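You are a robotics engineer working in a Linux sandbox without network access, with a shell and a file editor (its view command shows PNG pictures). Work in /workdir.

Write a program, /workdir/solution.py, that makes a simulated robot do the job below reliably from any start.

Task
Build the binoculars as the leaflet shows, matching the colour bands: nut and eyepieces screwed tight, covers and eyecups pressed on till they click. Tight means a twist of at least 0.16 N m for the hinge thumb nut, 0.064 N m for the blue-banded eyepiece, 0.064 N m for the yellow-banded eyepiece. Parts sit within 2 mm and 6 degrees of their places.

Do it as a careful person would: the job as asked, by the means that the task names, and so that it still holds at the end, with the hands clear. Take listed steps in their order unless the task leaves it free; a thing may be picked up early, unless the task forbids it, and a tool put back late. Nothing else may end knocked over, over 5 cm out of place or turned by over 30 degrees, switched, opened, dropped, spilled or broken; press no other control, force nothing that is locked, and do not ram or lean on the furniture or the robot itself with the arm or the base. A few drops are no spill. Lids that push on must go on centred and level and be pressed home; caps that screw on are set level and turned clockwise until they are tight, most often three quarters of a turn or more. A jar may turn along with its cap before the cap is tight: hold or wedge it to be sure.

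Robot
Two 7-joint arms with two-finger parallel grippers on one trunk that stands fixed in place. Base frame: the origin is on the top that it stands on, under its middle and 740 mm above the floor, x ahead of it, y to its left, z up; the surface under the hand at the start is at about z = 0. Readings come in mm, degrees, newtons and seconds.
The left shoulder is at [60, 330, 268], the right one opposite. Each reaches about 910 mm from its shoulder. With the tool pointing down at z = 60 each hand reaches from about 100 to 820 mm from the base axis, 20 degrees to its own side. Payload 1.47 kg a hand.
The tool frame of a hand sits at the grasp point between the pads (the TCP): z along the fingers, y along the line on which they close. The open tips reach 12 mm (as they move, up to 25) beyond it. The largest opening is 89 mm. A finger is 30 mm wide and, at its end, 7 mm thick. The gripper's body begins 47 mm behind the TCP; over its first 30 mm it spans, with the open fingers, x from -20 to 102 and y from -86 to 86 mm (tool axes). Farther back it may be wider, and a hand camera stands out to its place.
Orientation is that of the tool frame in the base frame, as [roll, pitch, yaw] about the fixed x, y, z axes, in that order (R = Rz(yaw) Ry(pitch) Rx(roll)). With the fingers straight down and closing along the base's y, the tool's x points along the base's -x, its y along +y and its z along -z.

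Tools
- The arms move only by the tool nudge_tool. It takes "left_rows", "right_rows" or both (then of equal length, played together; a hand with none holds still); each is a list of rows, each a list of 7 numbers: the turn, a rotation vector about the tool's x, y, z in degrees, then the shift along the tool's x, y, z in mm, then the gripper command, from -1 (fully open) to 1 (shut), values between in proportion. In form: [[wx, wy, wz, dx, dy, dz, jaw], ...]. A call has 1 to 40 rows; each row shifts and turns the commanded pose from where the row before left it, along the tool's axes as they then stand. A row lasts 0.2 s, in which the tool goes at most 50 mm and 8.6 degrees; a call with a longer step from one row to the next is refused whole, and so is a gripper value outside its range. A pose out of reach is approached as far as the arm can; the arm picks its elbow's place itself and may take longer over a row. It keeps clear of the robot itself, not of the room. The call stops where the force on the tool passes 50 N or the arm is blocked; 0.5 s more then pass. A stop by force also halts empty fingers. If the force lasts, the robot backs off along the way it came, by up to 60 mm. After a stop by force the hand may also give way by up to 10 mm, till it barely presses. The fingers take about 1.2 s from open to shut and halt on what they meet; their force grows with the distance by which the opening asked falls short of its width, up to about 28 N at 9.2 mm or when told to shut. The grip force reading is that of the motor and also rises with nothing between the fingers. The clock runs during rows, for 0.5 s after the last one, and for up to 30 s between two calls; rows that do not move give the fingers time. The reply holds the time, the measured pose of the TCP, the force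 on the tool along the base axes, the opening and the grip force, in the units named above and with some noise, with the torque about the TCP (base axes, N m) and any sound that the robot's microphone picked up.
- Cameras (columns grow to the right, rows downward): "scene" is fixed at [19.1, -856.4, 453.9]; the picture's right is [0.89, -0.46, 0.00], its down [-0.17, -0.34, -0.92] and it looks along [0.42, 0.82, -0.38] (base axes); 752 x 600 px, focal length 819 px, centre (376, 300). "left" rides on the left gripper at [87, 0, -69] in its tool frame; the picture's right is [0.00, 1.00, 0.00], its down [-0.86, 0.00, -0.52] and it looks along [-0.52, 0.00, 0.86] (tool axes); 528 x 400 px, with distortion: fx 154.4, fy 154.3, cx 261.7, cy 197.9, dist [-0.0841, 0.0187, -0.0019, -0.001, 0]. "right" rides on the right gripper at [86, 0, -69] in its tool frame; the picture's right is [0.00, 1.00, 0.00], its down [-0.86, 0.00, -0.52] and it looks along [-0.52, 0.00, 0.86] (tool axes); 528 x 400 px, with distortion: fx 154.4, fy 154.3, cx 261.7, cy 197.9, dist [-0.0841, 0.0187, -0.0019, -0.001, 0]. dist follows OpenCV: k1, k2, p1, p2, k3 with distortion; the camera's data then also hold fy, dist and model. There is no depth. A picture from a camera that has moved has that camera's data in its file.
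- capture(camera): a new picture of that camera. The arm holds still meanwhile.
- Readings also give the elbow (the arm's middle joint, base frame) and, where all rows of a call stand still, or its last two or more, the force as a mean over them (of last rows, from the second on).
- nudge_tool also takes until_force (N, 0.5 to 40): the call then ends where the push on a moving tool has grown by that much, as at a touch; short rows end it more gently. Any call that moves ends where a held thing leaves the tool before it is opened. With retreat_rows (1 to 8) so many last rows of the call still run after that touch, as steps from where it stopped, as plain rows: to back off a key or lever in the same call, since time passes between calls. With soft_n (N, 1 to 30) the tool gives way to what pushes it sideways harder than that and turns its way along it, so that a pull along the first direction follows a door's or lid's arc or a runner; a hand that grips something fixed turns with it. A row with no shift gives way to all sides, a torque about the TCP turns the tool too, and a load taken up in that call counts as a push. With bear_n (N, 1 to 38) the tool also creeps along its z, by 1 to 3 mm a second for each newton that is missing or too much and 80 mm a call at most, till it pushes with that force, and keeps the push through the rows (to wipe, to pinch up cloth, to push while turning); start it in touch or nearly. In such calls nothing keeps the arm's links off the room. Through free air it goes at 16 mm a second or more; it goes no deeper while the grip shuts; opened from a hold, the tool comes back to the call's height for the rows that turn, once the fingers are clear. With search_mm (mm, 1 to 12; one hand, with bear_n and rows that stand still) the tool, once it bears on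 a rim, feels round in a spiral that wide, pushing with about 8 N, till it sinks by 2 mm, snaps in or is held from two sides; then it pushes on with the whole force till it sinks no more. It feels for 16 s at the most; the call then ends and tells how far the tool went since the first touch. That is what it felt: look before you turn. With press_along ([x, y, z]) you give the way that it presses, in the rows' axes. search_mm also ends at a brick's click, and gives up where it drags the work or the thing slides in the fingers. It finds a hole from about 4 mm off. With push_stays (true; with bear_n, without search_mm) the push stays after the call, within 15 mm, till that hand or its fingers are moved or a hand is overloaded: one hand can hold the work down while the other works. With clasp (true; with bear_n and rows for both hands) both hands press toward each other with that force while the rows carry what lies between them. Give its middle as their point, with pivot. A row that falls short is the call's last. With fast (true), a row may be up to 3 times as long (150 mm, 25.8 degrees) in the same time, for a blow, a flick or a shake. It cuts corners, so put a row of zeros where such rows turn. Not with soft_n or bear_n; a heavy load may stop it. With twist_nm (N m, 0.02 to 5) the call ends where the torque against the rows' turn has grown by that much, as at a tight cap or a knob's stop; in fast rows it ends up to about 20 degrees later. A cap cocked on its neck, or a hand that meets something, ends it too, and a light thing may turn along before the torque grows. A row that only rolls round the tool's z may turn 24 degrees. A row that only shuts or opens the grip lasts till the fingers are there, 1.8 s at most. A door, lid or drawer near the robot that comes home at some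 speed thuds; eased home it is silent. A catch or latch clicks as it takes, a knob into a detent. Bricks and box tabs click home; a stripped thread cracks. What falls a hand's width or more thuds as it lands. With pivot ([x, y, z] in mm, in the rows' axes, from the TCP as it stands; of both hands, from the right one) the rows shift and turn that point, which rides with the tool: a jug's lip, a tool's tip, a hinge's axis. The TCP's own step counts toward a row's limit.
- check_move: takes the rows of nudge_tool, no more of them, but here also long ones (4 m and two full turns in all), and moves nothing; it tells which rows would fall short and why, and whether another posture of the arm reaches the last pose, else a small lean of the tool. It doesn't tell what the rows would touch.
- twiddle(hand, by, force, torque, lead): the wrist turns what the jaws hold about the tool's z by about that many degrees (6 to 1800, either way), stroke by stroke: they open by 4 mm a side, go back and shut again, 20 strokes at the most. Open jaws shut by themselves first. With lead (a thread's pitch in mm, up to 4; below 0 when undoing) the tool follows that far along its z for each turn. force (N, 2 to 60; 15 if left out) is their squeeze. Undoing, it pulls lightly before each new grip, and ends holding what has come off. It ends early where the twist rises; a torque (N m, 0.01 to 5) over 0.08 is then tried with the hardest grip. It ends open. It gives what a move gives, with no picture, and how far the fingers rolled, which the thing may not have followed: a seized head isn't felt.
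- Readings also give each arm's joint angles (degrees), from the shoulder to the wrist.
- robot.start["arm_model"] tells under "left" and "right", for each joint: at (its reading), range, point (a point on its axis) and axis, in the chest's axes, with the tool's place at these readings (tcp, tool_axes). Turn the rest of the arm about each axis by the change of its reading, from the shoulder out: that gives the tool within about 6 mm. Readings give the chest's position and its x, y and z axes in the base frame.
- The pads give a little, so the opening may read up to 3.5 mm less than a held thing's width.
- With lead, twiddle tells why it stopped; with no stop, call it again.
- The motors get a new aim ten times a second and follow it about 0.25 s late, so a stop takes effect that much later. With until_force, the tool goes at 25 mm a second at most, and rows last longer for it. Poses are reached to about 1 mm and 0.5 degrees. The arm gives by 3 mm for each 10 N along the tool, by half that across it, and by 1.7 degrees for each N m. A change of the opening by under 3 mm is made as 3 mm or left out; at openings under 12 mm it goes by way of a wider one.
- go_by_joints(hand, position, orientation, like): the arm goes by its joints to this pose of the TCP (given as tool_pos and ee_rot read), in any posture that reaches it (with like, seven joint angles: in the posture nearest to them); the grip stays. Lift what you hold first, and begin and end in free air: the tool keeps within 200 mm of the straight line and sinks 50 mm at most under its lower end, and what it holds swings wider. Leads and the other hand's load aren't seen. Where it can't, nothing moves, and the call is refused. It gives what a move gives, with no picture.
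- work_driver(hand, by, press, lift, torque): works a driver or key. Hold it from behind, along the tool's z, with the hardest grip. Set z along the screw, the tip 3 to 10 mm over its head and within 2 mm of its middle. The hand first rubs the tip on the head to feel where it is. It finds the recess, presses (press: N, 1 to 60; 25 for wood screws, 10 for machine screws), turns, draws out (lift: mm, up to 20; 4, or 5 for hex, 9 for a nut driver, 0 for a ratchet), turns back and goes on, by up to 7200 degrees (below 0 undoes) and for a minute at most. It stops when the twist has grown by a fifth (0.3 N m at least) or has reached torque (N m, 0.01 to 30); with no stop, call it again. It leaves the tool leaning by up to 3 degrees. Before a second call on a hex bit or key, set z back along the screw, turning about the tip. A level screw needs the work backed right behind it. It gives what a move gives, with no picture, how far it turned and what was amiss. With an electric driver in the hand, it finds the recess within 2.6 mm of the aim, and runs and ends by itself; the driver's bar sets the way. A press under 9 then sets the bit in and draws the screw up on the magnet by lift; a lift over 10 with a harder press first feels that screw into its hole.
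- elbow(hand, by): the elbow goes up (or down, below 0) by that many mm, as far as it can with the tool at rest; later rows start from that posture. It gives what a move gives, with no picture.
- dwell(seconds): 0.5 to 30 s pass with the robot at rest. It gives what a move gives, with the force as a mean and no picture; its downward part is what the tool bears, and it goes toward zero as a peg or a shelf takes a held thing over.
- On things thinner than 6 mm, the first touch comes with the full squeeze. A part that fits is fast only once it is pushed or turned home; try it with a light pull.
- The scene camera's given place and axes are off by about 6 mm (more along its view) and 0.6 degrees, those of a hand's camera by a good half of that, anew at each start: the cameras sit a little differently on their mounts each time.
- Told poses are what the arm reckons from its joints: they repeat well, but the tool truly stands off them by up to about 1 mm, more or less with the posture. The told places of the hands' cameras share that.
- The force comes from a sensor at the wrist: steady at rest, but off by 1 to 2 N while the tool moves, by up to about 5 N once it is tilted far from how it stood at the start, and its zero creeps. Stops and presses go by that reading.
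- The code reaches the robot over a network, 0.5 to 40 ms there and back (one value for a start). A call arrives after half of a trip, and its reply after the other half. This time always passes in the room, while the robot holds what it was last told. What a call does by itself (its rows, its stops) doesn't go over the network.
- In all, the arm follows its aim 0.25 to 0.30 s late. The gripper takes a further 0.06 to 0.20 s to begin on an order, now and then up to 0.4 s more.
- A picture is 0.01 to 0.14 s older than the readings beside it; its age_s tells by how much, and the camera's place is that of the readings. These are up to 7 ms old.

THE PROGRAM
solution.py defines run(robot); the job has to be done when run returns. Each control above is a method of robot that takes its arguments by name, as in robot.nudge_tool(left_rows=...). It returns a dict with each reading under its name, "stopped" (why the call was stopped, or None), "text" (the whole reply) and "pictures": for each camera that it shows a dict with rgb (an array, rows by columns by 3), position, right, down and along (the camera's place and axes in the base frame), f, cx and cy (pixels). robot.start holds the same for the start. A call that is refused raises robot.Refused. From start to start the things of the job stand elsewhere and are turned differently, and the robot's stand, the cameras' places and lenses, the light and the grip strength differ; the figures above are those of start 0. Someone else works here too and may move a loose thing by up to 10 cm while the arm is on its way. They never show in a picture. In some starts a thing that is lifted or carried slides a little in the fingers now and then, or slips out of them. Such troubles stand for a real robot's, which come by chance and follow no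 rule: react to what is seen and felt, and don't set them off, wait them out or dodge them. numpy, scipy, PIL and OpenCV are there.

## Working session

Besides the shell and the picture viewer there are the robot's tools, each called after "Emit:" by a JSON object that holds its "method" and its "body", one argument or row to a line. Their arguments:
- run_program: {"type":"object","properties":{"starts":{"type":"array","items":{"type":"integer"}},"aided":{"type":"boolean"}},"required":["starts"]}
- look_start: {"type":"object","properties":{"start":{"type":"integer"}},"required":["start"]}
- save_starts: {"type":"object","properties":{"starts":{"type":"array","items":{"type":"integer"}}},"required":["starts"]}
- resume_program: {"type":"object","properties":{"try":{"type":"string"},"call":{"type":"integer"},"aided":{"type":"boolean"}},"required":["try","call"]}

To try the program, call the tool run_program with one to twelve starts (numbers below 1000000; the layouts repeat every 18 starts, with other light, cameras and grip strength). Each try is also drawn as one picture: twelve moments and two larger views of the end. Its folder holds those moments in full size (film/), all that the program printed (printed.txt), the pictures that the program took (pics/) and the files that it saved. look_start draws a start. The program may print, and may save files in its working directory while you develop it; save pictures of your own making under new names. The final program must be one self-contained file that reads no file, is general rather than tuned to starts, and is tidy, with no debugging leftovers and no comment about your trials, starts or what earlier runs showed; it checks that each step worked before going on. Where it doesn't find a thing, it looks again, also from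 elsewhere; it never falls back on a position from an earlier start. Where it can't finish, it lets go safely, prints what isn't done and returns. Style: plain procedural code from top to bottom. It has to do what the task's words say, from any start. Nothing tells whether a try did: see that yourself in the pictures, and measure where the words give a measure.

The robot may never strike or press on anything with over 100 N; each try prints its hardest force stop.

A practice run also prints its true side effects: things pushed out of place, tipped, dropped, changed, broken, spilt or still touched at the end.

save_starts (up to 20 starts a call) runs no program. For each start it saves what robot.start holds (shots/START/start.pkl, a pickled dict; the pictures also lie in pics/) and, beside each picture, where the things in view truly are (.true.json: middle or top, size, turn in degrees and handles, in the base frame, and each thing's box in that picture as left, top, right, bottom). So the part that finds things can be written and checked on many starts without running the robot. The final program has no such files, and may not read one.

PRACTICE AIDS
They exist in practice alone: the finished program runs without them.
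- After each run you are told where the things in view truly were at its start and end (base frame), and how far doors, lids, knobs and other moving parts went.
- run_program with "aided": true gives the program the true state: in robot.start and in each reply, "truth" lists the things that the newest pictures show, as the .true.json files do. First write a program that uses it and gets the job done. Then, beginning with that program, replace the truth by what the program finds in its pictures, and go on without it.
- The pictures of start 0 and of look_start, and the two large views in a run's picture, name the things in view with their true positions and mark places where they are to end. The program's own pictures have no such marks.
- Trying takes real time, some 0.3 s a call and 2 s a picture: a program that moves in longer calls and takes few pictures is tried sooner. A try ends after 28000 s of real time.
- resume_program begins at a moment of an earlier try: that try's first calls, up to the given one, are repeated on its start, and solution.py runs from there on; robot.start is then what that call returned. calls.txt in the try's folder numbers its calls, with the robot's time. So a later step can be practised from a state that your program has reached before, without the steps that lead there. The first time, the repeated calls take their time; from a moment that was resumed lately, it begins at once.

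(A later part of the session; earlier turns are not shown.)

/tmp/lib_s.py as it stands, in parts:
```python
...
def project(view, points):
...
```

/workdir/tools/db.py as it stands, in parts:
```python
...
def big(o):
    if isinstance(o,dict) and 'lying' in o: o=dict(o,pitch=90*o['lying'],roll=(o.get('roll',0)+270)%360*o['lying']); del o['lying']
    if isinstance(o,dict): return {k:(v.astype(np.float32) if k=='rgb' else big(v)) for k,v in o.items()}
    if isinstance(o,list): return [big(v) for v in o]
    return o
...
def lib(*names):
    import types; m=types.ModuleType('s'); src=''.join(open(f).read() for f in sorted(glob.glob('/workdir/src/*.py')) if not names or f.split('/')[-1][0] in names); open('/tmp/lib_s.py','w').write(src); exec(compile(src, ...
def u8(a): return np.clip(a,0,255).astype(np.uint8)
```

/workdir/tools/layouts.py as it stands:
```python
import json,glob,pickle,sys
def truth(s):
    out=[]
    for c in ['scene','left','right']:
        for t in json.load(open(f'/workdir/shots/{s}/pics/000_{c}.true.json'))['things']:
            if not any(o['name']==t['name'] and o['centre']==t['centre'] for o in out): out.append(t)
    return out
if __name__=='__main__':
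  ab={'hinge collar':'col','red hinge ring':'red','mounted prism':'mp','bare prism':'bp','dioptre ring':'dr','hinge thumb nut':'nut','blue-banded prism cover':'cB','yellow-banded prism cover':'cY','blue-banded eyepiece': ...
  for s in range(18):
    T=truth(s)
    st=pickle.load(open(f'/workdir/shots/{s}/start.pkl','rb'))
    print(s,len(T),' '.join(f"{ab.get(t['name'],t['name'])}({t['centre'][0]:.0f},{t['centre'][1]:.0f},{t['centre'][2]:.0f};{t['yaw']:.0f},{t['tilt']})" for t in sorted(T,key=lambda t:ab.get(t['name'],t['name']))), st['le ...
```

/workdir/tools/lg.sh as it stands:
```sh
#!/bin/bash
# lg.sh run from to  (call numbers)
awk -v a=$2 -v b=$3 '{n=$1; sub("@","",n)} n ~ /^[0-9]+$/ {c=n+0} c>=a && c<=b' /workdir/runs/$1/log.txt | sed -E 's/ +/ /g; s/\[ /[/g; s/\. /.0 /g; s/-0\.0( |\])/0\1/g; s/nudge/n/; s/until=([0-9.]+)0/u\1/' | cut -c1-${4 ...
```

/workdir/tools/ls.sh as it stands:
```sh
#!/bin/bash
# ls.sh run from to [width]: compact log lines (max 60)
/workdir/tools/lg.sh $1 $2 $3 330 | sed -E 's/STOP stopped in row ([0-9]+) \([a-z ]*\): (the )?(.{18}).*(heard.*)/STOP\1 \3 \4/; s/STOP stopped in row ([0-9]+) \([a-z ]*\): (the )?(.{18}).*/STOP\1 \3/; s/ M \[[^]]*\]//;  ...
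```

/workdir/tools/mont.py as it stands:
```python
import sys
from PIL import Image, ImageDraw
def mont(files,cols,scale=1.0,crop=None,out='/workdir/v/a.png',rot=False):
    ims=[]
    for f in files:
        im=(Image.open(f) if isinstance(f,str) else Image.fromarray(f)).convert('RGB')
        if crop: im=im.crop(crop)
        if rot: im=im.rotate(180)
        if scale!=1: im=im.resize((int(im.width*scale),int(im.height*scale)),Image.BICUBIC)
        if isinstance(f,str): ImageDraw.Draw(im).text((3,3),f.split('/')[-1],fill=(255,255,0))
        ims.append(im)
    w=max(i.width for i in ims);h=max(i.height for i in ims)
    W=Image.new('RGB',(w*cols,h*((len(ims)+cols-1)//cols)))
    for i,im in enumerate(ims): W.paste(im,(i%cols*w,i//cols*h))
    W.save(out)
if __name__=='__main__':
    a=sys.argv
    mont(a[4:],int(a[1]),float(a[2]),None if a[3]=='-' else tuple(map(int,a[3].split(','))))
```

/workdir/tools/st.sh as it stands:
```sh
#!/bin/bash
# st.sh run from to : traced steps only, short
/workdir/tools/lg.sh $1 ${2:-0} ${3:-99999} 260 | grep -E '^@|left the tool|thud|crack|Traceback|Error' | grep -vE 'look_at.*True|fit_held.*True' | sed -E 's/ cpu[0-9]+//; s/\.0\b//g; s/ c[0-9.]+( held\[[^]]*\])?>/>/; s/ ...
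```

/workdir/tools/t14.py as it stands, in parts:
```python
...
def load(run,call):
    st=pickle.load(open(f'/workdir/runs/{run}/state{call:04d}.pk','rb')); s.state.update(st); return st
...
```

```bash
cd /workdir; cat src/i_fit.py; cat tools/dev.py
```

```text
# ---------------------------------------------------------------- fitting the parts

# In the leaflet's order: the kind, where its foot comes to rest by the hinge pin, and the height at which it enters.
STEPS = [("collar", (0, 0, 72), 105), ("red ring", (0, 0, 86), 105), ("nut", (0, 0, 103.3), 105),
         ("mounted prism", (-1.2, 35.8, 63), 89), ("mounted prism", (-1.2, -35.8, 63), 89),
         ("bare prism", (9, 45.8, 83), 88), ("bare prism", (9, -45.8, 83), 88),
         ("blue cover", (0, 46, 59.2), 104), ("yellow cover", (0, -46, 59.2), 104),
         ("blue eyepiece", (-11, 36, 123), 129), ("yellow eyepiece", (-11, -36, 123), 129),
         ("dioptre ring", (-11, 36, 129), 146), ("dioptre ring", (-11, -36, 129), 146),
         ("eyecup", (-11, 36, 141), 146), ("eyecup", (-11, -36, 141), 146)]
# How far above its seat a part may seem to rest, having slid in the fingers, without being caught on a rim.
SLACK = {"collar": 12, "red ring": 12, "nut": 1.1, "mounted prism": 3.8, "bare prism": 1.7, "blue cover": 20, "yellow cover": 20,
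         "blue eyepiece": 6.3, "yellow eyepiece": 6.3, "dioptre ring": 7, "eyecup": 1.8}
# Where the finger tips rest on a fitted part: x and z from its seat, their opening, and the hand's heading or its opposite.
TOPS = {"collar": (0, 14, 13, 90), "red ring": (0, 10, 16, 90), "nut": (0, 6.7, 14, 90), "mounted prism": (-15, 20, 0, 90),
        "bare prism": (0, 20, 0, 90), "blue cover": (0, 52, 45, 41), "yellow cover": (0, 52, 45, -41),
        "blue eyepiece": (0, 23, 14, 90), "yellow eyepiece": (0, 23, 14, 90), "dioptre ring": (0, 9, 28, 90), "eyecup": (0, 18, 24, 90)}
SEARCH = ([np.zeros(3)] + [0.9 * toward(angle) for angle in (225, 345, 105, 165, 285, 45)]
          + [1.7 * toward(225 + 108 * k) for k in range(10)])


def seat_point(hand, seat):
    place, turn = state["pin"][hand]
    return place + about("z", turn) @ seat


def has_catch(kind):
    return "cover" in kind or kind == "eyecup"


def travel(kind):
    return THREADS[kind][1] if kind in THREADS else 0


def feel_in(grip, position, axes, depth):
    """Lowers the held part into its seat, trying beside where it catches on a rim; tells whether it got in."""
    hand, slack = grip["hand"], SLACK[grip["part"]["kind"]]
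    if feel_to(hand, position + (depth + 4) * UP, axes):
        return False
    for offset, next_offset in zip(SEARCH, SEARCH[1:] + SEARCH[:1]):
        touched = feel_to(hand, position + offset - 4 * UP, axes, step=1, force=2.5)
        touch = tool_pose(hand)[0]
        if not holds(grip) or not slack < touch[2] - position[2] < depth + 5:
            return touched and holds(grip) and touch[2] - position[2] < slack
        if feel_to(hand, touch + 9 * UP, axes, step=1.5, force=2.5):
            return False
        follow(hand, [((position + next_offset) * [1, 1, 0] + (touch[2] + 9) * UP, axes)], rest=1)
    return False


def give_way(hand, seat, zero):
    """The sideways shift, in the tool's axes, that eases the tilting load on the cover's catch under a seat."""
    load, (position, axes) = wrench(hand) - zero, tool_pose(hand)
    lever = position - seat_point(hand, [0, 46 * np.sign(seat[1]), 58])
    sideways = np.cross(1000 * load[3:] + np.cross(lever, load[:3]), UP) / lever[2]
    return axes.T @ np.clip(sideways / 3.3, -1, 1)


def tighten(hand, tight, zero):
    """Turns on in small steps while the twist stays up; tells whether it came well over what counts as tight."""
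    twists = []
    while len(twists) < 4 or len(twists) < 12 and twists[-1] > 0.6 * tight:
        nudge(hand, [[0, 0, 2, 0, 0, 0]])
        twists.append((wrench(hand) - zero)[5])
        if twists[-1] > tight + max(0.4 * tight, 0.035):
            return True
    return np.mean(twists[-4:]) > tight + 0.02


def screw_tight(grip, seat, zero):
    """Turns the held part clockwise stroke by stroke, following it down its thread; tells whether it came tight."""
    hand, (lead, travel_in, step, tight) = grip["hand"], THREADS[grip["part"]["kind"]]
    start, rolled = tool_pose(hand)[0], 0.0
    for _ in range(60):
        if lead * rolled / 360 > travel_in + 2 * lead:
            break
        room = reading(hand, "joint angles")[6] * SIDE[hand] + ROLL_RANGE
        if room < 30:
            set_gap(hand, grip["width"] + 9)
            nudge(hand, [[0, 0, -(2 * ROLL_RANGE - room) / 13, 0, 0, 0]] * 13)
            follow(hand, [(start - min(lead * rolled / 360, travel_in) * UP, attitude(angles_of(tool_pose(hand)[1])[0]))])
            zero = wrench(hand)
            if not close_on(grip):
                return False
            continue
        depths = np.minimum(lead * (rolled + step * np.arange(min(int(room / step), 12) + 1)) / 360, travel_in)
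        rows = [np.r_[0, 0, 0, give_way(hand, seat, zero)]] + [[0, 0, step, 0, 0, sink] for sink in np.diff(depths)]
        resisted = nudge(hand, rows, twist_nm=max(tight / 2, 0.05))
        rolled += room - reading(hand, "joint angles")[6] * SIDE[hand] - ROLL_RANGE
        if (resisted or (wrench(hand) - zero)[5] > tight) and tighten(hand, tight, zero):
            return True
    return False


def push(hand, seat, force, clicks):
    """Pushes down in stages, up to a force or till so many catches have taken, and eases off the way it came."""
    zero, shifts = wrench(hand), []
    while len(shifts) < 24 and (wrench(hand) - zero)[2] < force and state["clicks"] < clicks:
        down = min(2.0, (force + 2 - (wrench(hand) - zero)[2]) / 3.3)
        shifts.append(np.r_[0, 0, 0, give_way(hand, seat, zero) + [0, 0, down]])
        nudge(hand, [shifts[-1] / 2] * 2)
    if shifts:
        nudge(hand, [-0.8 * shift for shift in shifts[::-1]])
        state["aim"][hand] = tool_pose(hand)


def touch_top(hand, kind, seat):
    """Rests the finger tips on the top of a part in its seat; gives how much higher than a fitted one it stands."""
    x, z, gap, heading = TOPS[kind]
    position = seat_point(hand, seat + [x, 0, z]) + tip_reach(gap) * UP
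    axes = attitude(min((heading, heading + 180), key=lambda side: easy_posture(hand, position, attitude(side))[1]
                        + abs(wrap(side - angles_of(tool_pose(hand)[1])[0])) / 360))
    set_gap(hand, gap)
    way = empty_way(hand, position + 24 * UP, axes)
    if reachable(hand, way) and not follow(hand, way) and not feel_to(hand, position + 5 * UP, axes, step=3):
        feel_to(hand, position - 6 * UP, axes, step=1, force=2.5)
    return tool_pose(hand)[0][2] - position[2]


def back_off(hand):
    position, axes = tool_pose(hand)
    for _ in range(2):
        if not follow(hand, [(position + 3 * UP, axes), (position + 45 * UP, axes)], step=15):
            break


def press_home(hand, kind, seat, clicks):
    """Feels a part's top and, while a click is missing, presses on it; gives how much too high it stood."""
    for _ in range(3):
        height = touch_top(hand, kind, seat)
        if abs(height) < 4:
            push(hand, seat, 40, clicks)
        back_off(hand)
        if state["clicks"] >= clicks or abs(height) >= 4:
            break
    return height


def grip_again(grip, position, axes):
    hand = grip["hand"]
    set_gap(hand, grip["gap"])
    if not follow(hand, empty_way(hand, position + 45 * UP, axes)) and not feel_to(hand, position, axes, step=3) and close_on(grip):
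        return True
    let_go(grip)
    return False


def comes_off(grip, clear):
    """Pulls the held part lightly upward, past the height at which it is clear of its seat; tells whether it followed."""
    position, axes = tool_pose(grip["hand"])
    return not feel_to(grip["hand"], position + max(clear - position[2], 10) * UP, axes, step=1.5, force=2.5) and loaded(grip)


def fit_held(grip, seat, entry):
    """Brings the held part to its seat, fastens it and feels how it stands; tells whether it is fitted.

    A part that isn't right is taken off again if it is loose, and else fastened once more.
    """
    hand, kind, depth = grip["hand"], grip["part"]["kind"], entry - seat[2]
    for _, axes in seat_attitudes(hand, kind, grip["spec"], seat):
        position = seat_point(hand, seat) - axes @ grip["held"][0]
        if holds(grip):
            there = carry_over(grip, position, axes)
            if there or not loaded(grip) and outside(20, tool_pose(hand)[0] - position) < 0:
                break
    else:
        return False
    zero, clicks = wrench(hand), state["clicks"] + has_catch(kind)
    seated = holds(grip) and feel_in(grip, position, axes, depth)
    for attempt in range(3):
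        if not seated and loaded(grip) and comes_off(grip, position[2] + depth + 4):
            return False
        tight = kind not in THREADS or holds(grip) and screw_tight(grip, seat, zero)
        if seated and has_catch(kind) and tool_pose(hand)[0][2] < position[2] + 3:
            push(hand, seat, 18 if "cover" in kind else 5, clicks)
        let_go(grip)
        height = press_home(hand, kind, seat, clicks)
        if tight and abs(height) < 2.2 and (state["clicks"] >= clicks or not has_catch(kind) or attempt == 2):
            return True
        if attempt == 2 or height < -4 or not grip_again(grip, position + (height - travel(kind)) * UP, axes):
            return False
        seated = False


def do_step(kind, seat, entry):
    """Fits a part of this kind, shoving, moving or turning it first where needed; tells whether it is in place."""
    failed, looks, changes = [], 0, 0
    for _ in range(26):
        grip = choose_grip(kind, seat, failed)
        seen = grip is not None and look_at(grip)
        changes = changes + 1 if seen and outdated(grip) else 0
        if changes in (1, 2):
            continue
        known = False
        if seen and not changes and grip["purpose"] == "shove":
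            known = grip["moved"] = shove(grip)
        elif seen and not changes and take(grip):
            if grip["purpose"] == "seat" and fit_held(grip, seat, entry):
                state["parts"] = [part for part in state["parts"] if part is not grip["part"]]
                state["fitted"].append({"kind": kind, "place": state["body"] + seat - travel(kind) * UP, "pitch": STANDING, "roll": 0,
                                        "heading": 90 * (kind == "bare prism"), "hand": grip["hand"]})
                return True
            known = loaded(grip) and put_down(grip, seat)
        if grip and not (known and grip["moved"] and grip["purpose"] != "seat"):
            failed.append(grip)
        if not known:
            looks, changes = looks + 1, 0
            if looks > 7:
                break
            take_stock(look_round(looks))
    return False


def all_catches_hold():
    """Where a catch was heard to spring open, presses on the eyecups, and so on the covers under them, once more."""
    catches = sum(has_catch(kind) for kind, _, _ in STEPS)
    for part, (kind, seat, _) in list(zip(state["fitted"], STEPS))[::-1]:
        if kind == "eyecup" and state["clicks"] < catches and make_ready(part["hand"]):
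            press_home(part["hand"], kind, np.array(seat), catches)
    return state["clicks"] >= catches


def run(robot):
    state.update(robot=robot, reply=robot.start, jaw=dict.fromkeys(SIDE, -1.0), mount_error=dict.fromkeys(SIDE, np.zeros(6)),
                 body=np.zeros(3), pin={}, parts=[], fitted=[], misses=[], spots=[], clicks=0,
                 furniture=np.clip(2.4 * (MAP[..., 0] - 390), 140, 272))
    state.update(aim={hand: tool_pose(hand) for hand in SIDE}, mount={hand: nominal_mount(hand) for hand in SIDE})
    if get_bearings():
        for kind, seat, entry in STEPS:
            if not do_step(kind, np.array(seat, float), entry):
                break
    missing = [kind + " not fitted" for kind, _, _ in STEPS[len(state["fitted"]):]]
    if not missing and not all_catches_hold():
        missing = ["a cover or an eyecup not heard to click"]
    for hand in nearest_hand_first():
        park(hand, tuck=0)
    print("Not done: " + ", ".join(missing) if missing else "The binoculars are built.")


# ---- development hooks
import pickle, sys, time, traceback
np.set_printoptions(precision=1, suppress=True, linewidth=200)
LOG = open('log.txt', 'w', buffering=1); KEPT = []; CALLS = [0]
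def note(*a): print(*a, file=LOG)
def slim(o):
    if isinstance(o, dict): return {k: (v.astype(np.uint8) if k == 'rgb' else slim(v)) for k, v in o.items() if k not in ('slopes', 'open', 'view', 'tones')}
    if isinstance(o, (list, tuple)): return [slim(v) for v in o]
    return o.copy() if isinstance(o, np.ndarray) else o
def brief(o):
    if isinstance(o, dict) and 'spec' in o: return f"<{o['hand']} {o['purpose']} {o['part']['kind']} {o['part']['place'][:2]} {o['part']['heading']:.0f} spec{np.array(o['spec'])} c{o['cost']:.1f}" + (f" held{o['held'][0]}" if 'held' in o else '') + '>'
    if isinstance(o, dict) and 'kind' in o: return f"<{o['kind']} {o['place'][:2]} {o['heading']:.0f} fit{o.get('fit',0):.2f} sup{o.get('support',0):.2f}{' p%d r%d' % (o['pitch'], o['roll']) if o['pitch'] else ''}>"
    if isinstance(o, np.ndarray): return str(o) if o.size < 4 else str(np.array(angles_of(o))) if o.shape == (3, 3) else '..'
    if isinstance(o, list): return f'[{len(o)}]'
    if isinstance(o, tuple): return '(' + ' '.join(map(brief, o)) + ')'
    if isinstance(o, float): return f'{o:.2f}'
    return str(o)[:40]
_command = command
def command(name, **k):
    r = _command(name, **k); CALLS[0] += 1; state['last'] = r
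    if r.get('clock', 0) > 2900 and not RESUME: raise TimeoutError('dev time cap')
    if name in ('capture', 'check_move') and 'heard' in r.get('text', ''): note('      HEARD in', name, [l for l in r['text'].split('\n') if 'heard' in l])
    if name == 'capture':
        T = r.get('truth') or []
        for t in T: state.setdefault('truth', {})[t['name'] + str(round(t['centre'][0] / 30)) + str(round(t['centre'][1] / 30))] = t
        return r
    h = k.get('hand') or ('left' if 'left_rows' in k else 'right')
    if name == 'check_move':
        if h + ' hand would fall short' in r: note('      SHORT', h, str(r[h + ' hand would fall short'])[:200])
        return r
    rows = k.get(h + '_rows', []); snd = [l[:80] for l in r['text'].split('\n') if l.startswith('heard')]
    note(f"      {CALLS[0]} {r['clock']:.0f}s {h[0]} {name[:5]}{len(rows)}", *[f'{a[:5]}={v:.2f}' for a, v in k.items() if isinstance(v, (int, float))], np.array(r[h + '_tool_pos']), np.array(angles_of(tool_pose(h)[1])), 'F', np.array(r[h + '_wrist_force']), 'M', r[h + '_moment'], 'gap', r[h + '_finger_gap'], *(['q', np.round(r[h + '_joint angles']).astype(int)] if len(rows) > 7 and len(k) == 1 or not rows else []), ('STOP ' + r['stopped'][:70]) if r['stopped'] else '', *snd)
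    return r
_take_view = take_view
def take_view(hand):
    v = _take_view(hand); f = sys._getframe(1); f = f.f_back if f.f_code.co_name == 'close_view' else f; grip = f.f_locals.get('grip')
    v['tag'] = f.f_locals.get('tag', f.f_code.co_name); v['truth'] = state['last'].get('truth'); v['call'] = CALLS[0]; v['step'] = len(state['fitted'])
    k = slim(v); k['grip'] = slim(grip); k['pin'] = slim(state['pin']); k['parts'] = slim(state['parts'])
    if hand in state['pin']: aim(k)
    pickle.dump(k, open(f'view{CALLS[0]:04d}.pkl', 'wb'))
    if grip and v['truth']:
        near = min(v['truth'], key=lambda t: np.linalg.norm(np.array(t['centre']) - (tool_pose(hand)[0] + 15 * tool_pose(hand)[1][:, 2] if 'held' in grip else grip['part']['place'])))
        note('     truth', v['tag'], near['name'], near['centre'], near['yaw'], near['tilt'], 'in tool', (np.array(near['centre']) - tool_pose(hand)[0]) @ tool_pose(hand)[1])
    return v
def traced(name):
    f = globals()[name]
    def g(*a, **k):
        t = time.process_time(); r = f(*a, **k)
        note(f"@{CALLS[0]} {state['reply']['clock']:.0f}s", name, *map(brief, a), '->', brief(r), f'cpu{time.process_time()-t:.0f}')
        if name == 'look_at': note('     looked', brief(a[0]['part']))
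        if name == 'take_stock': note(*['\n   ' + brief(p) for p in state['parts']])
        if name == 'calibrate': note('   ', state['mount_error'][a[0]], state['pin'][a[0]])
        if name in ('do_step', 'get_bearings', 'put_down'): pickle.dump(slim({k: v for k, v in state.items() if k not in ('robot', 'reply', 'last')}), open(f'state{CALLS[0]:04d}.pk', 'wb'))
        return r
    globals()[name] = g
def peek(name, after):
    f = globals()[name]
    def g(grip, *a):
        if not after and holds(grip) and AIDED[0]: _peek(grip, name)
        r = f(grip, *a)
        if after and AIDED[0]: _peek(dict(grip, held=r), name)
        return r
    globals()[name] = g
def _peek(grip, tag): take_view(grip['hand'])
AIDED = [False]
peek('seat_in_hand', 1); peek('feel_in', 0); peek('let_go', 0)
for _n in 'calibrate take_stock get_bearings choose_grip look_at take put_down shove get_clear press_home feel_in screw_tight push touch_top grip_again comes_off fit_held do_step'.split():
    if _n in globals(): traced(_n)
_measure = measure
def measure(part, views, *a):
    r = _measure(part, views, *a)
    if sys._getframe(1).f_code.co_name == 'take': note('     measured', brief(r))
    return r
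_run = run
def run(robot):
    AIDED[0] = 'truth' in robot.start
    try:
        if RESUME:
            state.update(misses=[], spots=[], clicks=0); state.update(pickle.load(open(RESUME, 'rb')), robot=robot, reply=robot.start); [p.update(pitch=90 * p['lying'], roll=(p.get('roll', 0) + 270) % 360 * p['lying'], hand='left') for p in state['parts'] + state['fitted'] if 'pitch' not in p]; CALLS[0] = int(RESUME[-7:-3]); state['aim'] = {h: tool_pose(h) for h in SIDE}
            for kind, seat, entry in STEPS[len(state['fitted']):LAST]:
                if not do_step(kind, np.array(seat, float), entry): print('FAILED', kind); break
        else:
            del STEPS[99:]; _run(robot)
    except Exception:
        note(traceback.format_exc()); print(traceback.format_exc()[-600:])
```

```bash
cd /workdir; cat tools/t13.py tools/t14.py tools/db.py; ls runs/039_start357 | head -80 | tr '\n' ' '; echo; tools/st.sh 039_start357 0 400 150 | head -40
```

```text
from vw import *
import sys
ims=[]
for a in sys.argv[1:]:
    v=pickle.load(open(f'/workdir/runs/{a.split(":")[0]}/view{int(a.split(":")[1]):04d}.pkl','rb')); ims.append(v['rgb'])
mont(ims,2)
from db import *; import sys,itertools
s=lib()
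def load(run,call):
    st=pickle.load(open(f'/workdir/runs/{run}/state{call:04d}.pk','rb')); s.state.update(st); return st
if __name__=='__main__':
  for run,call,kind in (('037_start327',726,'blue eyepiece'),('037_start339',608,'dioptre ring')):
    load(run,call); p=[p for p in s.state['parts'] if p['kind']==kind][0]; maps=s.surroundings(p)
    print(run,p['place'],p['heading'],[(q['kind'],q['place'][:2].round().tolist()) for q in s.state['parts'] if q is not p], s.state['body'])
    rows=[]
    for spec in s.grip_specs(p,'move'):
        g=s.grip_on(p,*spec); c=s.clearance(s.open_points(g),g['position'],g['axes'],maps[0]); q,st=s.easy_posture('left',g['position'],g['axes'])
        if q is not None and not spec[4]: rows.append((st,c,s.robot_room('left',g['position'],g['axes']),spec,q))
    rows.sort(key=lambda r:r[0])
    for r in rows[:8]: print('  %.1f clear %.0f room %.0f'%r[:3],r[3],r[4].round())
    print('  clear ones'); 
    for r in [r for r in rows if r[1]>0.4][:6]: print('  %.1f clear %.0f room %.0f'%r[:3],r[3],r[4].round())
import sys,glob,pickle,numpy as np; sys.path.insert(0,'/workdir/tools')
from layouts import truth
from mont import mont
np.set_printoptions(precision=2,suppress=True,linewidth=170)
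AB={'hinge collar':'collar','red hinge ring':'red ring','mounted prism':'mounted prism','bare prism':'bare prism','dioptre ring':'dioptre ring','hinge thumb nut':'nut','blue-banded prism cover':'blue cover','yellow-banded prism cover':'yellow cover','blue-banded eyepiece':'blue eyepiece','yellow-banded eyepiece':'yellow eyepiece','rubber eyecup':'eyecup'}
BODY=np.array([(316,-50),(316,0),(316,-50),(316,50),(316,-50),(316,-100),(266,0),(216,0),(216,100),(316,-50),(316,-50),(266,-50),(316,150),(316,50),(316,50),(266,50),(266,100),(316,50)],float)
LEAF={1:(601,58,-90),2:(608,-139,-85),3:(636,-15,-94),4:(614,-25,-94),5:(616,-149,-91),7:(520,-66,-96),8:(506,33,-93),9:(639,-17,-91),10:(635,-120,-92),11:(584,-75,-94),12:(629,182,-86),14:(620,36,-87),15:(577,111,-84),16:(585,97,-94)}
def conv(t):
    k=AB[t['name']]; return (k,t['centre'][0],t['centre'][1],t['yaw']+(-22 if 'cover' in k else 180 if 'eyepiece' in k else 0))
TRUTH=[[conv(t) for t in truth(s) if t['name'] in AB] for s in range(18)]
TRUTH[11].append(('bare prism',48,103,39))
def big(o):
    if isinstance(o,dict) and 'lying' in o: o=dict(o,pitch=90*o['lying'],roll=(o.get('roll',0)+270)%360*o['lying']); del o['lying']
    if isinstance(o,dict): return {k:(v.astype(np.float32) if k=='rgb' else big(v)) for k,v in o.items()}
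    if isinstance(o,list): return [big(v) for v in o]
    return o
def data(L): return big(pickle.load(open(glob.glob(f'/workdir/runs/01[78]_start{108+L}/data.pkl')[0],'rb')))
def lib(*names):
    import types; m=types.ModuleType('s'); src=''.join(open(f).read() for f in sorted(glob.glob('/workdir/src/*.py')) if not names or f.split('/')[-1][0] in names); open('/tmp/lib_s.py','w').write(src); exec(compile(src,'/tmp/lib_s.py','exec'),m.__dict__); return m
def u8(a): return np.clip(a,0,255).astype(np.uint8)
calls.txt film film.png log.txt pics printed.txt solution.py state0060.pk state0188.pk state0418.pk state0493.pk state0573.pk state0695.pk state0714.pk state0733.pk state0752.pk state0827.pk state0846.pk state0865.pk state0938.pk state0960.pk state0974.pk view0006.pkl view0008.pkl view0010.pkl view0012.pkl view0014.pkl view0016.pkl view0018.pkl view0025.pkl view0027.pkl view0029.pkl view0031.pkl view0033.pkl view0035.pkl view0037.pkl view0042.pkl view0044.pkl view0046.pkl view0048.pkl view0054.pkl view0056.pkl view0058.pkl view0060.pkl view0064.pkl view0067.pkl view0071.pkl view0079.pkl view0081.pkl view0083.pkl view0085.pkl view0087.pkl view0089.pkl view0091.pkl view0098.pkl view0100.pkl view0102.pkl view0104.pkl view0106.pkl view0108.pkl view0110.pkl view0117.pkl view0120.pkl view0124.pkl view0128.pkl view0186.pkl view0192.pkl view0195.pkl view0205.pkl view0207.pkl view0209.pkl view0211.pkl view0213.pkl view0215.pkl view0217.pkl view0224.pkl view0226.pkl view0228.pkl view0230.pkl view0232.pkl 
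@48 95s calibrate left [14] -> True
@60 127s calibrate right [14] -> True
@60 127s take_stock [14] -> None
@60 127s get_bearings -> True
@61 127s choose <right seat collar [239.7 219 ] 0 spec[0 0 0 1.5 0 ]>
@71 172s take -> True
 74 175s r n17 [247.4 187.7 91.3] [16.8 0.3 0.4] STOP stopped in row 5 (right hand): the held thing left the tool; the comma
@74 175s fit_held -> False
@76 183s get_clear right -> None
@110 246s take_stock [14] -> None
@114 280s choose <right seat collar [279.6 196.9] 0 spec[75 0 0 1.5 0 ]>
@124 297s take -> True
@180 397s feel_in -> False
@181 399s comes_off -> True
@181 399s fit_held -> False
@188 412s put_down -> True
@189 412s choose <right seat collar [420 -300.] -70 spec[15 0 0 1.5 0 ]>
@200 426s take -> False
@202 435s get_clear right -> None
@236 498s take_stock [14] -> None
@241 532s choose <right seat collar [418.7 -300.5] 0 spec[45 0 0 1.5 0 ]>
@252 548s take -> False
@254 556s get_clear right -> None
@288 616s take_stock [14] -> None
@292 648s choose <right seat collar [418.8 -301 ] 0 spec[225 0 0 1.5 0 ]>
@303 663s take -> False
@305 671s get_clear right -> None
@339 737s take_stock [14] -> None
@344 771s choose <right seat collar [419.5 -301.3] 0 spec[105 0 0 1.5 0 ]>
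@354 786s take -> True
```

```bash
cd /workdir; tools/st.sh 039_start349 200 900 150 | head -50
```

```text
@200 432s touch_top right nut [0 0 103.3] -> 0.20
@200 432s push right [0 0 103.3] 40 0 -> None
@201 434s press_home right nut [0 0 103.3] 0 -> 0.20
@201 434s do_step nut [0 0 103.3] 105 -> True
@205 444s choose <right seat mounted prism [393.5 -344.2] 4 spec[90 0 0 10.5 -6 ]>
@215 458s take -> True
@221 473s feel_in -> True
@229 484s touch_top right mounted prism [-1.2 35.8 63 ] -> 0.11
@229 484s push right [-1.2 35.8 63 ] 40 0 -> None
@230 485s press_home right mounted prism [-1.2 35.8 63 ] 0 -> 0.11
@230 485s do_step mounted prism [-1.2 35.8 63 ] 89 -> True
@237 498s choose <left move mounted prism [283.8 15.1] 1 spec[0 0 0 10 0.]>
@247 515s take -> True
@255 528s put_down -> True
@256 528s choose <left seat mounted prism [340 40.] -46 spec[90 0 0 10.5 -6 ]>
@266 541s take -> True
 269 545s l n23 [285.9 3.1 109.1] [-13.3 0.1 0.1] STOP stopped in row 10 (left hand): the held thing left the tool; the comma
@269 545s fit_held -> False
@271 552s get_clear left -> None
@305 615s take_stock [14] -> None
@305 615s choose None
@342 711s take_stock [14] -> None
@342 711s choose None
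@378 807s take_stock [14] -> None
@378 807s choose None
@415 902s take_stock [14] -> None
@415 902s choose None
@452 999s take_stock [14] -> None
@452 999s choose None
@489 1095s take_stock [14] -> None
@489 1095s choose None
@525 1188s take_stock [14] -> None
@525 1188s choose None
@525 1188s do_step mounted prism [-1.2 -35.8 63 ] 89 -> False
```

```bash
cd /workdir; cat > tools/crop.py <<'E'
from db import *; import sys,cv2
s=lib()
def views(run,a,b):
    out=[]
    for f in sorted(glob.glob(f'/workdir/runs/{run}/view*.pkl')):
        if a<=int(f[-8:-4])<=b: out.append(big(pickle.load(open(f,'rb'))))
    return out
def crop(v,p,half=30,z=8):
    u=s.project(v,np.array(p,float)); M=np.float32([[z,0,z*(half-u[0])],[0,z,z*(half-u[1])]])
    return cv2.warpAffine(u8(v['rgb']),M,(2*half*z,2*half*z),flags=cv2.INTER_CUBIC)
if __name__=='__main__':
    ims=[]
    for run,a,b,p in (('039_start349',272,305,(289,10,11)),('039_start357',77,110,(280,197,9))):
        V=views(run,a,b)
        V=sorted(V,key=lambda v:np.linalg.norm(v['eye'][:2]-p[:2]))[:4]
        for v in V:
            print(run,v['call'],v['eye'].round(),[ (t['name'],t['centre'],t['yaw'],t['tilt'],t.get('size')) for t in v['truth'] if np.linalg.norm(np.array(t['centre'])-p)<25])
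            ims.append(crop(v,p,22,6))
    mont(ims,4)
E
cd tools; python3 crop.py; cd ..; tools/ls.sh 039_start357 112 130 170; tools/ls.sh 039_start357 178 200 170
```

```text
039_start349 286 [255.   3. 301.] [('mounted prism', [289.0, 10.0, 11.0], -87.0, 90, [42.0, 22.0, 20.0])]
039_start349 305 [259.  43. 302.] [('mounted prism', [289.0, 10.0, 11.0], -87.0, 90, [42.0, 22.0, 20.0])]
039_start349 303 [ 280. -110.  302.] [('mounted prism', [289.0, 10.0, 11.0], -87.0, 90, [42.0, 22.0, 20.0])]
039_start349 284 [276. 151. 300.] [('mounted prism', [289.0, 10.0, 11.0], -87.0, 90, [42.0, 22.0, 20.0])]
039_start357 108 [281. 154. 302.] [('hinge collar', [279.0, 196.0, 9.0], 89.0, 90, [18.0, 17.0, 14.0])]
039_start357 102 [334. 297. 302.] [('hinge collar', [279.0, 196.0, 9.0], 89.0, 90, [18.0, 17.0, 14.0])]
039_start357 98 [150. 171. 301.] [('hinge collar', [279.0, 196.0, 9.0], 89.0, 90, [18.0, 17.0, 14.0])]
039_start357 106 [402. 143. 302.] [('hinge collar', [279.0, 196.0, 9.0], 89.0, 90, [18.0, 17.0, 14.0])]
 112 278s l n31 [296.3 737.1 321 ] [59.8 0 0.2] F [0.2 0.6 -0.1] gap 88.8 q [-105 -2 45 104 2 78 -1] 
 113 280s r go_by0 [294.7 -737 319.5] [-59.8 0.1 0.2] F [-0.4 -0.1 0.2] gap 88.4 q [-62 -2 2 104 0 78 0] 
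@114 280s choose_grip collar [0 0 72.] [1] -> <right seat collar [279.6 196.9] 0 spec[75 0 0 1.5 0 ] c0.7>
 115 281s r n1 [294.7 -737 319.7] [-59.8 0.1 0.2] F [-0.5 -0.3 0.2] gap 30.4 
 116 290s r n40 [282.3 197.1 99.8] [74.8 -0.1 0.2] F [-0.1 -0.1 0.1] gap 30.4 q [29 37 46 100 -31 56 12] 
 truth look_at hinge collar [279, 196, 9] 89 90 in tool [-1.8 -2.6 90.8]
@117 290s look_at -> True
 looked <collar [279 195.8] 0 fit0.94 sup0.55>
 118 291s r n3 [278.8 195.9 86.8] [74.8 -0.1 0.2] F [-0.6 -0.2 0.3] gap 30.4 
 119 293s r n3 u4 [278.9 196.3 56.4] [74.9 -0.1 0.2] F [-0.7 0.1 0.1] gap 30.4 
 truth take hinge collar [279, 196, 9] 89 90 in tool [-0.2 0.3 47.4]
 measured <collar [279 197.8] 0 fit0.94 sup0.52>
 121 294s r n3 u4 [278.5 198.1 44.5] [74.8 -0.1 0.2] F [-0.8 0 0.2] gap 30.4 
 122 296s r n7 u4 [279.2 197.8 26.8] [74.9 0.1 -0.2] F [-0.1 -0.5 0.2] gap 30.4 
 123 297s r n1 [279.2 197.9 26.8] [74.9 0.1 -0.2] F [-0.1 -0.2 0.4] gap 14 
 truth seat_in_hand hinge collar [279, 196, 9] 75 90 in tool [-1.9 0.2 17.8]
@124 297s take <right seat collar [279 197.8] 0 spec[75 0 0 1.5 0 ] c0.7 held[-0.2 -0.1 26.8]> -> True
 126 298s r n3 [278.6 197.7 41.7] [74.9 0.1 -0.1] F [-0.2 -0.4 -0.3] gap 14 
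 127 301s r n10 [266.4 50.1 146.1] [89.8 0.2 0.2] F [-0.3 0 -0.2] gap 14 q [-6 -2 67 132 3 49 -31] 
 truth feel_in hinge collar [266, 48, 128] 89 90 in tool [-2.2 -0.3 18.1]
 129 302s r n3 u4 [265.8 50.1 135.7] [89.8 0.2 0.2] F [-0.4 -0.4 -0.4] gap 14 
 130 304s r n40 u2.5 [266.1 50.2 131.3] [89.8 0.2 0.2] F [-0.8 -0.2 0.4] gap 14 STOP7 force on the tool 
 178 394s r n40 u2.5 [265.5 51.8 131.2] [90.2 0 0 ] F [-0.6 -0.5 0.8] gap 14 STOP11 force on the tool 
 179 396s r n7 u2.5 [265.1 51.1 139.9] [89.7 0 -0.1] F [-0.7 -0.5 0 ] gap 14 
 180 397s r n2 [265.3 50.3 140.7] [89.7 0 -0.1] F [-0.7 -0.2 -0.4] gap 14 
@180 397s feel_in [266.2 50.3 98.8] [90 0 0.] 33.00 -> False
 181 399s r n7 u2.5 [265.3 50.1 151.1] [89.7 0 -0.1] F [-0.4 0 0.1] gap 14 
@181 399s comes_off 135.80 -> True
@181 399s fit_held [0 0 72.] 105 -> False
 183 403s r n16 [420.4 -300.5 90.3] [4.8 -0.1 0 ] F [-0.6 -0.3 0 ] gap 14 q [-28 -8 34 150 7 37 -5] 
 184 407s r n14 u4 [420.6 -300.6 38 ] [4.8 -0.2 0 ] F [-0.1 0.1 -0.1] gap 14 
 185 410s r n20 u2.5 [420.9 -300.3 26.3] [4.8 -0.1 0 ] F [-0.5 -0.3 -0.1] gap 14 STOP15 force on the tool 
 truth let_go hinge collar [418, -301, 9] 5 90 in tool [-2.9 0.5 17.3]
 187 411s r n1 [420.9 -300.3 26.3] [4.8 -0.1 0 ] F [-0.7 -0.2 -0.1] gap 29.6 
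 188 412s r n5 [420.2 -300.8 81.6] [4.8 0 0 ] F [-0.5 -0.5 0.1] gap 29.6 
@188 412s put_down [0 0 72.] -> True
@189 412s choose_grip collar [0 0 72.] [2] -> <right seat collar [420 -300.] -70 spec[15 0 0 1.5 0 ] c0.3>
 190 414s r n1 [420.1 -300.6 81.2] [4.8 -0.1 0 ] F [-0.6 -0.3 0 ] gap 29.6 
 191 416s r n12 [420 -299.2 98.6] [-55.4 0.2 -0.1] F [-0.6 -0.1 -0.4] gap 29.6 q [-31 -10 37 149 9 39 54] 
 truth look_at hinge collar [418, -301, 9] 5 90 in tool [0 2.5 89.6]
@192 416s look_at -> True
 looked <collar [418.5 -299.7] -70 fit0.94 sup0.59>
 193 418s r n3 [418.3 -300 86.4] [-55.4 0.2 -0.1] F [-0.3 -0.6 0.2] gap 29.6 
 194 419s r n3 u4 [418.5 -299.9 57.4] [-55.4 0.2 -0.1] F [-0.3 -0.2 0.1] gap 29.6 
 truth take hinge collar [418, -301, 9] 5 90 in tool [0.5 1 48.4]
 measured <collar [418.5 -299.8] -70 fit0.94 sup0.54>
 196 421s r n4 u4 [418.1 -299.5 45.1] [-55.4 0.2 -0.1] F [-0.3 -0.4 0.4] gap 29.6 
 197 423s r n7 u4 [418.5 -299.7 27 ] [-54.9 -0.2 0 ] F [-0.3 -0.5 0.7] gap 29.6 
 198 424s r n1 [418.5 -299.7 27 ] [-54.9 -0.2 0 ] F [-0.3 -0.4 0.7] gap 22.4 
 199 425s r n1 [418.5 -299.7 27 ] [-54.9 -0.2 0 ] F [-0.5 -0.4 0.5] gap 30 
 200 426s r n5 [418.1 -299.7 82 ] [-54.9 -0.2 0 ] F [-0.4 -0.1 -0.4] gap 30 
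@200 426s take <right seat collar [418.5 -299.8] -70 spec[15 0 0 1.5 0 ] c0.3> -> False
```

View /workdir/v/a.png

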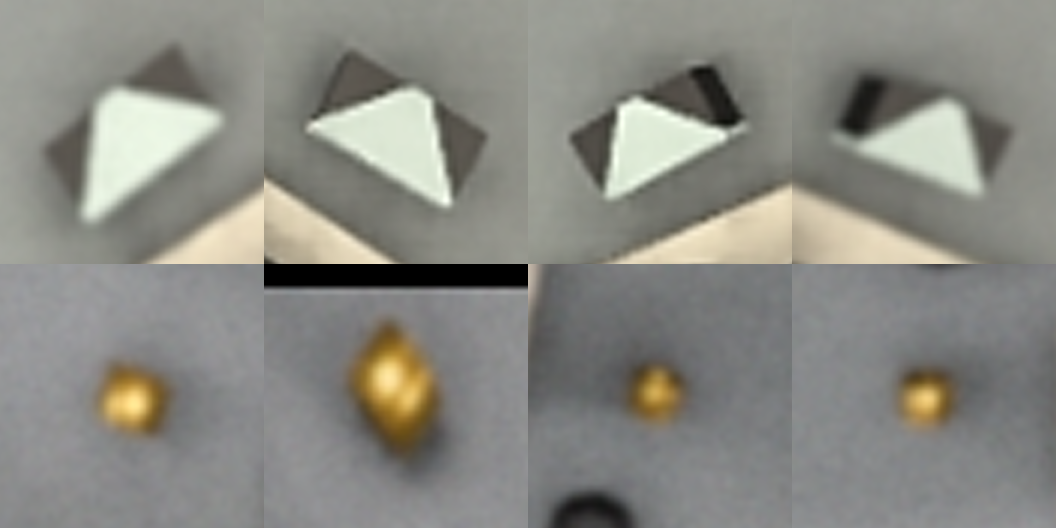

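```bash
cd /workdir; cat > tools/drops.py <<'E'
import sys,glob,re,pickle,numpy as np
for d in sorted(glob.glob('/workdir/runs/0[3-9]*_start*')):
    if sys.argv[1:] and d.split('/')[-1][:3] not in sys.argv[1:]: continue
    try: L=open(d+'/log.txt').read().split('\n')
    except: continue
    kind=None
    for i,l in enumerate(L):
        m=re.search(r'choose_grip .* -> <\w+ (\w+) ([a-z ]+?) \[',l)
        if m: kind=m.group(2); pur=m.group(1)
        if 'left the tool' in l:
            call=int(l.split()[0]); pos=[float(x) for x in re.search(r'\[([^\]]*)\]',l).group(1).split()]
            seen={}
            for f in sorted(glob.glob(d+'/view*.pkl')):
                if call<int(f[-8:-4])<call+45:
                    for t in pickle.load(open(f,'rb')).get('truth') or []:
                        if kind.split()[-1] in t['name'] and (kind.split()[0] in t['name']): seen[tuple(t['centre'])]=t
            near=sorted(seen.values(),key=lambda t:np.linalg.norm(np.array(t['centre'][:2])-pos[:2]))[:1]
            print(d.split('/')[-1],call,pur,kind,np.round(pos),[(t['centre'],t['tilt']) for t in near])
E
python3 tools/drops.py
```

```text
031_start10 131 seat nut [316. -50. 137.] [([316.0, -50.0, 105.0], 0)]
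031_start3 139 seat nut [315.  50. 136.] [([315.0, 50.0, 105.0], 0)]
031_start3 143 seat nut [315.  50. 136.] [([315.0, 50.0, 105.0], 0)]
031_start4 378 seat blue cover [316.  -4. 157.] [([315.0, -4.0, 94.0], 0)]
031_start4 438 move blue eyepiece [ 390. -186.   56.] [([367.0, -194.0, 12.0], 90)]
031_start4 569 move blue eyepiece [ 353. -200.   48.] [([336.0, -201.0, 12.0], 90)]
031_start8 181 seat nut [215. 100. 135.] [([216.0, 101.0, 104.0], 0)]
032_start202 340 seat blue cover [315.  -5. 161.] [([317.0, -3.0, 94.0], 0)]
032_start202 836 seat eyecup [ 327. -230.   29.] [([327.0, -230.0, 9.0], 0)]
032_start202 972 seat eyecup [224.  96.  29.] [([224.0, 95.0, 9.0], 0)]
032_start203 734 seat eyecup [ 387. -364.   28.] [([387.0, -363.0, 9.0], 0)]
032_start203 736 seat eyecup [ 387. -363.   43.] [([388.0, -365.0, 9.0], 0)]
032_start203 945 seat eyecup [ 304. -137.  214.] []
032_start204 586 seat blue cover [264.  44. 159.] [([267.0, 47.0, 94.0], 0)]
032_start204 904 seat yellow cover [265. -48. 161.] [([265.0, -47.0, 94.0], 0)]
032_start204 1326 seat eyecup [378.  25.  29.] [([377.0, 24.0, 9.0], 0)]
032_start209 457 seat yellow cover [265. -95. 162.] [([266.0, -96.0, 94.0], 0)]
032_start209 730 seat eyecup [254. -13. 210.] [([255.0, -14.0, 149.0], 0)]
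032_start211 964 seat eyecup [304.  14. 212.] []
032_start215 345 seat blue cover [315.  97. 161.] [([316.0, 95.0, 95.0], 0)]
032_start215 361 stand yellow cover [ 396. -214.  103.] [([404.0, -392.0, 36.0], 0)]
034_start209 784 seat eyecup [ 113. -131.   35.] [([113.0, -131.0, 68.0], 0)]
035_start209 737 seat eyecup [254. -10. 208.] [([254.0, -14.0, 149.0], 0)]
036_start310 865 seat eyecup [304. -84. 206.] []
036_start312 359 turn blue cover [ 396. -115.  114.] [([450.0, -79.0, 30.0], 139)]
036_start314 563 seat blue cover [216. 144. 162.] [([216.0, 146.0, 94.0], 0)]
036_start314 1304 move yellow eyepiece [214. 137. 147.] []
036_start319 378 seat blue cover [314.  93. 163.] [([316.0, 96.0, 94.0], 0)]
036_start323 704 seat eyecup [303.  17. 215.] []
036_start323 725 seat eyecup [308. 102. 161.] []
036_start323 736 seat eyecup [316.   3. 135.] []
036_start323 749 seat eyecup [314.   8. 152.] []
036_start323 760 seat eyecup [305.  14. 242.] []
037_start326 1031 seat eyecup [305. -86. 182.] []
037_start329 90 seat red ring [ 404. -351.   88.] [([394.0, -421.0, 5.0], 0)]
037_start329 853 move mounted prism [438. 269.  96.] [([505.0, 246.0, 10.0], 0)]
037_start329 960 seat mounted prism [407. 278.  97.] [([407.0, 231.0, 10.0], 0)]
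037_start329 1212 move mounted prism [240. 340.  76.] [([241.0, 340.0, 10.0], 0)]
037_start332 951 seat eyecup [205. 137. 183.] [([206.0, 136.0, 149.0], 0)]
037_start332 1017 seat eyecup [205.  64. 183.] []
037_start333 650 seat eyecup [306. -14. 183.] [([305.0, -14.0, 149.0], 0)]
037_start333 690 seat eyecup [307. -86. 183.] []
037_start334 768 seat eyecup [305. -12. 201.] [([305.0, -14.0, 149.0], 0)]
037_start334 808 seat eyecup [305. -87. 203.] []
037_start335 676 seat eyecup [255. -12. 206.] [([254.0, -14.0, 149.0], 0)]
037_start335 737 seat eyecup [255. -86. 182.] []
037_start336 927 seat eyecup [306. 114. 183.] []
037_start338 741 seat eyecup [305.  86. 183.] [([305.0, 86.0, 149.0], 0)]
037_start338 794 seat eyecup [304.  12. 205.] []
037_start340 1063 seat eyecup [255. 136. 205.] [([255.0, 137.0, 149.0], 0)]
037_start341 676 seat eyecup [305.  14. 206.] []
039_start309 1072 seat eyecup [306.  15. 183.] []
039_start310 888 seat eyecup [306. -85. 199.] []
039_start326 398 move bare prism [235. -62.  50.] [([238.0, -67.0, 10.0], 0)]
039_start326 919 seat eyecup [304. -15. 206.] [([305.0, -14.0, 149.0], 0)]
039_start326 993 seat eyecup [304. -85. 202.] []
039_start327 923 move dioptre ring [162. -66.  91.] [([162.0, -64.0, 5.0], 0)]
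039_start329 844 seat eyecup [304. -62. 202.] [([305.0, -64.0, 149.0], 0)]
039_start342 695 seat eyecup [308. -13. 183.] [([305.0, -14.0, 149.0], 0)]
039_start342 729 seat eyecup [308. -86. 183.] []
039_start345 951 seat eyecup [304.  14. 205.] []
039_start349 269 seat mounted prism [286.   3. 109.] [([289.0, 10.0, 11.0], 90)]
039_start357 74 seat collar [247. 188.  91.] [([279.0, 196.0, 9.0], 90)]
```

```bash
cd /workdir; tools/st.sh 039_start332 380 700 150 | head -40; grep -n -A12 'take_stock' runs/039_start332/log.txt | grep -v '^[0-9]*-      ' | cut -c1-110 | sed -n '14,50p'; ls runs/039_start332/*.pk | tr '\n' ' ' | sed 's/runs.039_start332.//g'
```

```text
@388 695s take -> True
@397 710s feel_in -> True
@405 719s touch_top right bare prism [9 45.8 83 ] -> 0.11
@405 719s push right [9 45.8 83 ] 40 0 -> None
@406 721s press_home right bare prism [9 45.8 83 ] 0 -> 0.11
@406 721s do_step bare prism [9 45.8 83 ] 88 -> True
@412 732s choose <right move bare prism [121.2 166.1] 109 spec[180 0 0 1.5 -7 ]>
@422 753s take -> True
@430 769s put_down -> True
@437 781s choose <left seat bare prism [360 -300.] -174 spec[180 0 0 7 0]>
@448 804s take -> True
@460 826s feel_in -> True
@468 835s touch_top left bare prism [9 -45.8 83 ] -> 0.47
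@468 835s push left [9 -45.8 83 ] 40 0 -> None
@469 837s press_home left bare prism [9 -45.8 83 ] 0 -> 0.47
@469 837s do_step bare prism [9 -45.8 83 ] 88 -> True
@473 846s choose <left turn blue cover [205.7 471.5] 129 spec[0 -30 0 13 -3]>
@483 862s take -> True
@492 884s put_down -> True
@500 892s get_clear left -> None
@503 898s choose <right seat blue cover [360 -300.] -155 spec[90 0 0 21 0]>
@513 914s take -> True
@520 934s feel_in -> True
@526 941s push right [0 46 59.2] 18 1 -> None
@534 953s touch_top right blue cover [0 46 59.2] -> -1.65
@534 953s push right [0 46 59.2] 40 1 -> None
@535 954s press_home right blue cover [0 46 59.2] 1 -> -1.65
@535 954s do_step blue cover [0 46 59.2] 104 -> True
@540 966s choose <left turn yellow cover [138.5 -166.7] 323 spec[0 -30 0 13 -3]>
@543 976s look_at -> False
@545 982s get_clear left -> None
@581 1048s take_stock [14] -> None
@588 1074s choose <left turn yellow cover [137.8 -166.7] 324 spec[0 -30 0 13 -3]>
@598 1095s take -> True
@606 1110s put_down -> True
@610 1121s choose <left seat yellow cover [280 -240.] -129 spec[270 0 0 21 0]>
@615 1132s choose <left seat yellow cover [274.5 -251.9] -125 spec[270 0 0 21 0]>
@625 1146s take -> True
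@632 1164s feel_in -> True
@638 1170s push left [0 -46 59.2] 18 2 -> None
--
647:@581 1048s take_stock [14] -> None cpu14
648-
649-   <eyecup [119.7  81.4] 0 fit0.98 sup0.72> 
650-   <dioptre ring [310.5 278.1] 0 fit0.85 sup0.74> 
651-   <yellow cover [ 137.8 -166.7] 324 fit0.83 sup0.44 p90 r270> 
652-   <blue eyepiece [ 492.  -302.1] 440 fit0.62 sup0.35 p90 r270> 
653-   <dioptre ring [401.  130.2] 0 fit0.57 sup0.15>
659-@588 1074s choose_grip yellow cover [  0.  -46.   59.2] [1] -> <left turn yellow cover [ 137.8 -166.7] 324
--
755:@683 1251s take_stock [14] -> None cpu9
756-
757-   <eyecup [120.   81.6] 0 fit0.98 sup0.72> 
758-   <blue eyepiece [ 260.  -177.7] 0 fit0.79 sup0.53> 
759-   <dioptre ring [310.2 278.6] 0 fit0.67 sup0.72> 
760-   <yellow eyepiece [ 516.3 -180.2] 250 fit0.59 sup0.43 p90 r0> 
761-   <eyecup [252.4 214. ] 0 fit0.58 sup0.17>
764-@687 1269s choose_grip blue eyepiece [-11.  36. 123.] [0] -> <left seat blue eyepiece [ 260.  -177.7] 0 sp
767-     truth look_at rubber eyecup [258.0, -177.0, 9.0] -108.0 0 in tool [ -3.1  -0.5 112.6]
--
800:@734 1367s take_stock [14] -> None cpu9
801-
802-   <eyecup [120.1  81.8] 0 fit0.98 sup0.72> 
803-   <dioptre ring [310.2 277.9] 0 fit0.84 sup0.70> 
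804-   <blue eyepiece [ 259.6 -171.9] 0 fit0.81 sup0.40> 
805-   <yellow eyepiece [ 511.6 -182.8] 262 fit0.71 sup0.39 p90 r0> 
806-   <eyecup [226.9 -20.1] 0 fit0.66 sup0.22>
809-@738 1384s choose_grip blue eyepiece [-11.  36. 123.] [1] -> <left seat blue eyepiece [ 259.6 -171.9] 0 sp
812-     truth look_at rubber eyecup [258.0, -177.0, 9.0] -108.0 0 in tool [ -1.1  -5.5 111. ]
--
852:@792 1511s take_stock [14] -> None cpu9
853-
854-   <eyecup [119.1  81.4] 0 fit0.97 sup0.74> 
855-   <blue eyepiece [ 253.1 -179.7] 323 fit0.80 sup0.40 p90 r0> 
856-   <dioptre ring [310.2 277.7] 0 fit0.72 sup0.70> 
857-   <eyecup [-19.  303.2] 0 fit0.64 sup0.29> 
858-   <dioptre ring [391.  150.2] 0 fit0.60 sup0.19> 
state0061.pk state0103.pk state0133.pk state0156.pk state0182.pk state0255.pk state0281.pk state0319.pk state0348.pk state0374.pk state0406.pk state0430.pk state0469.pk state0492.pk state0535.pk state0606.pk state0647.pk state1026.pk 
```

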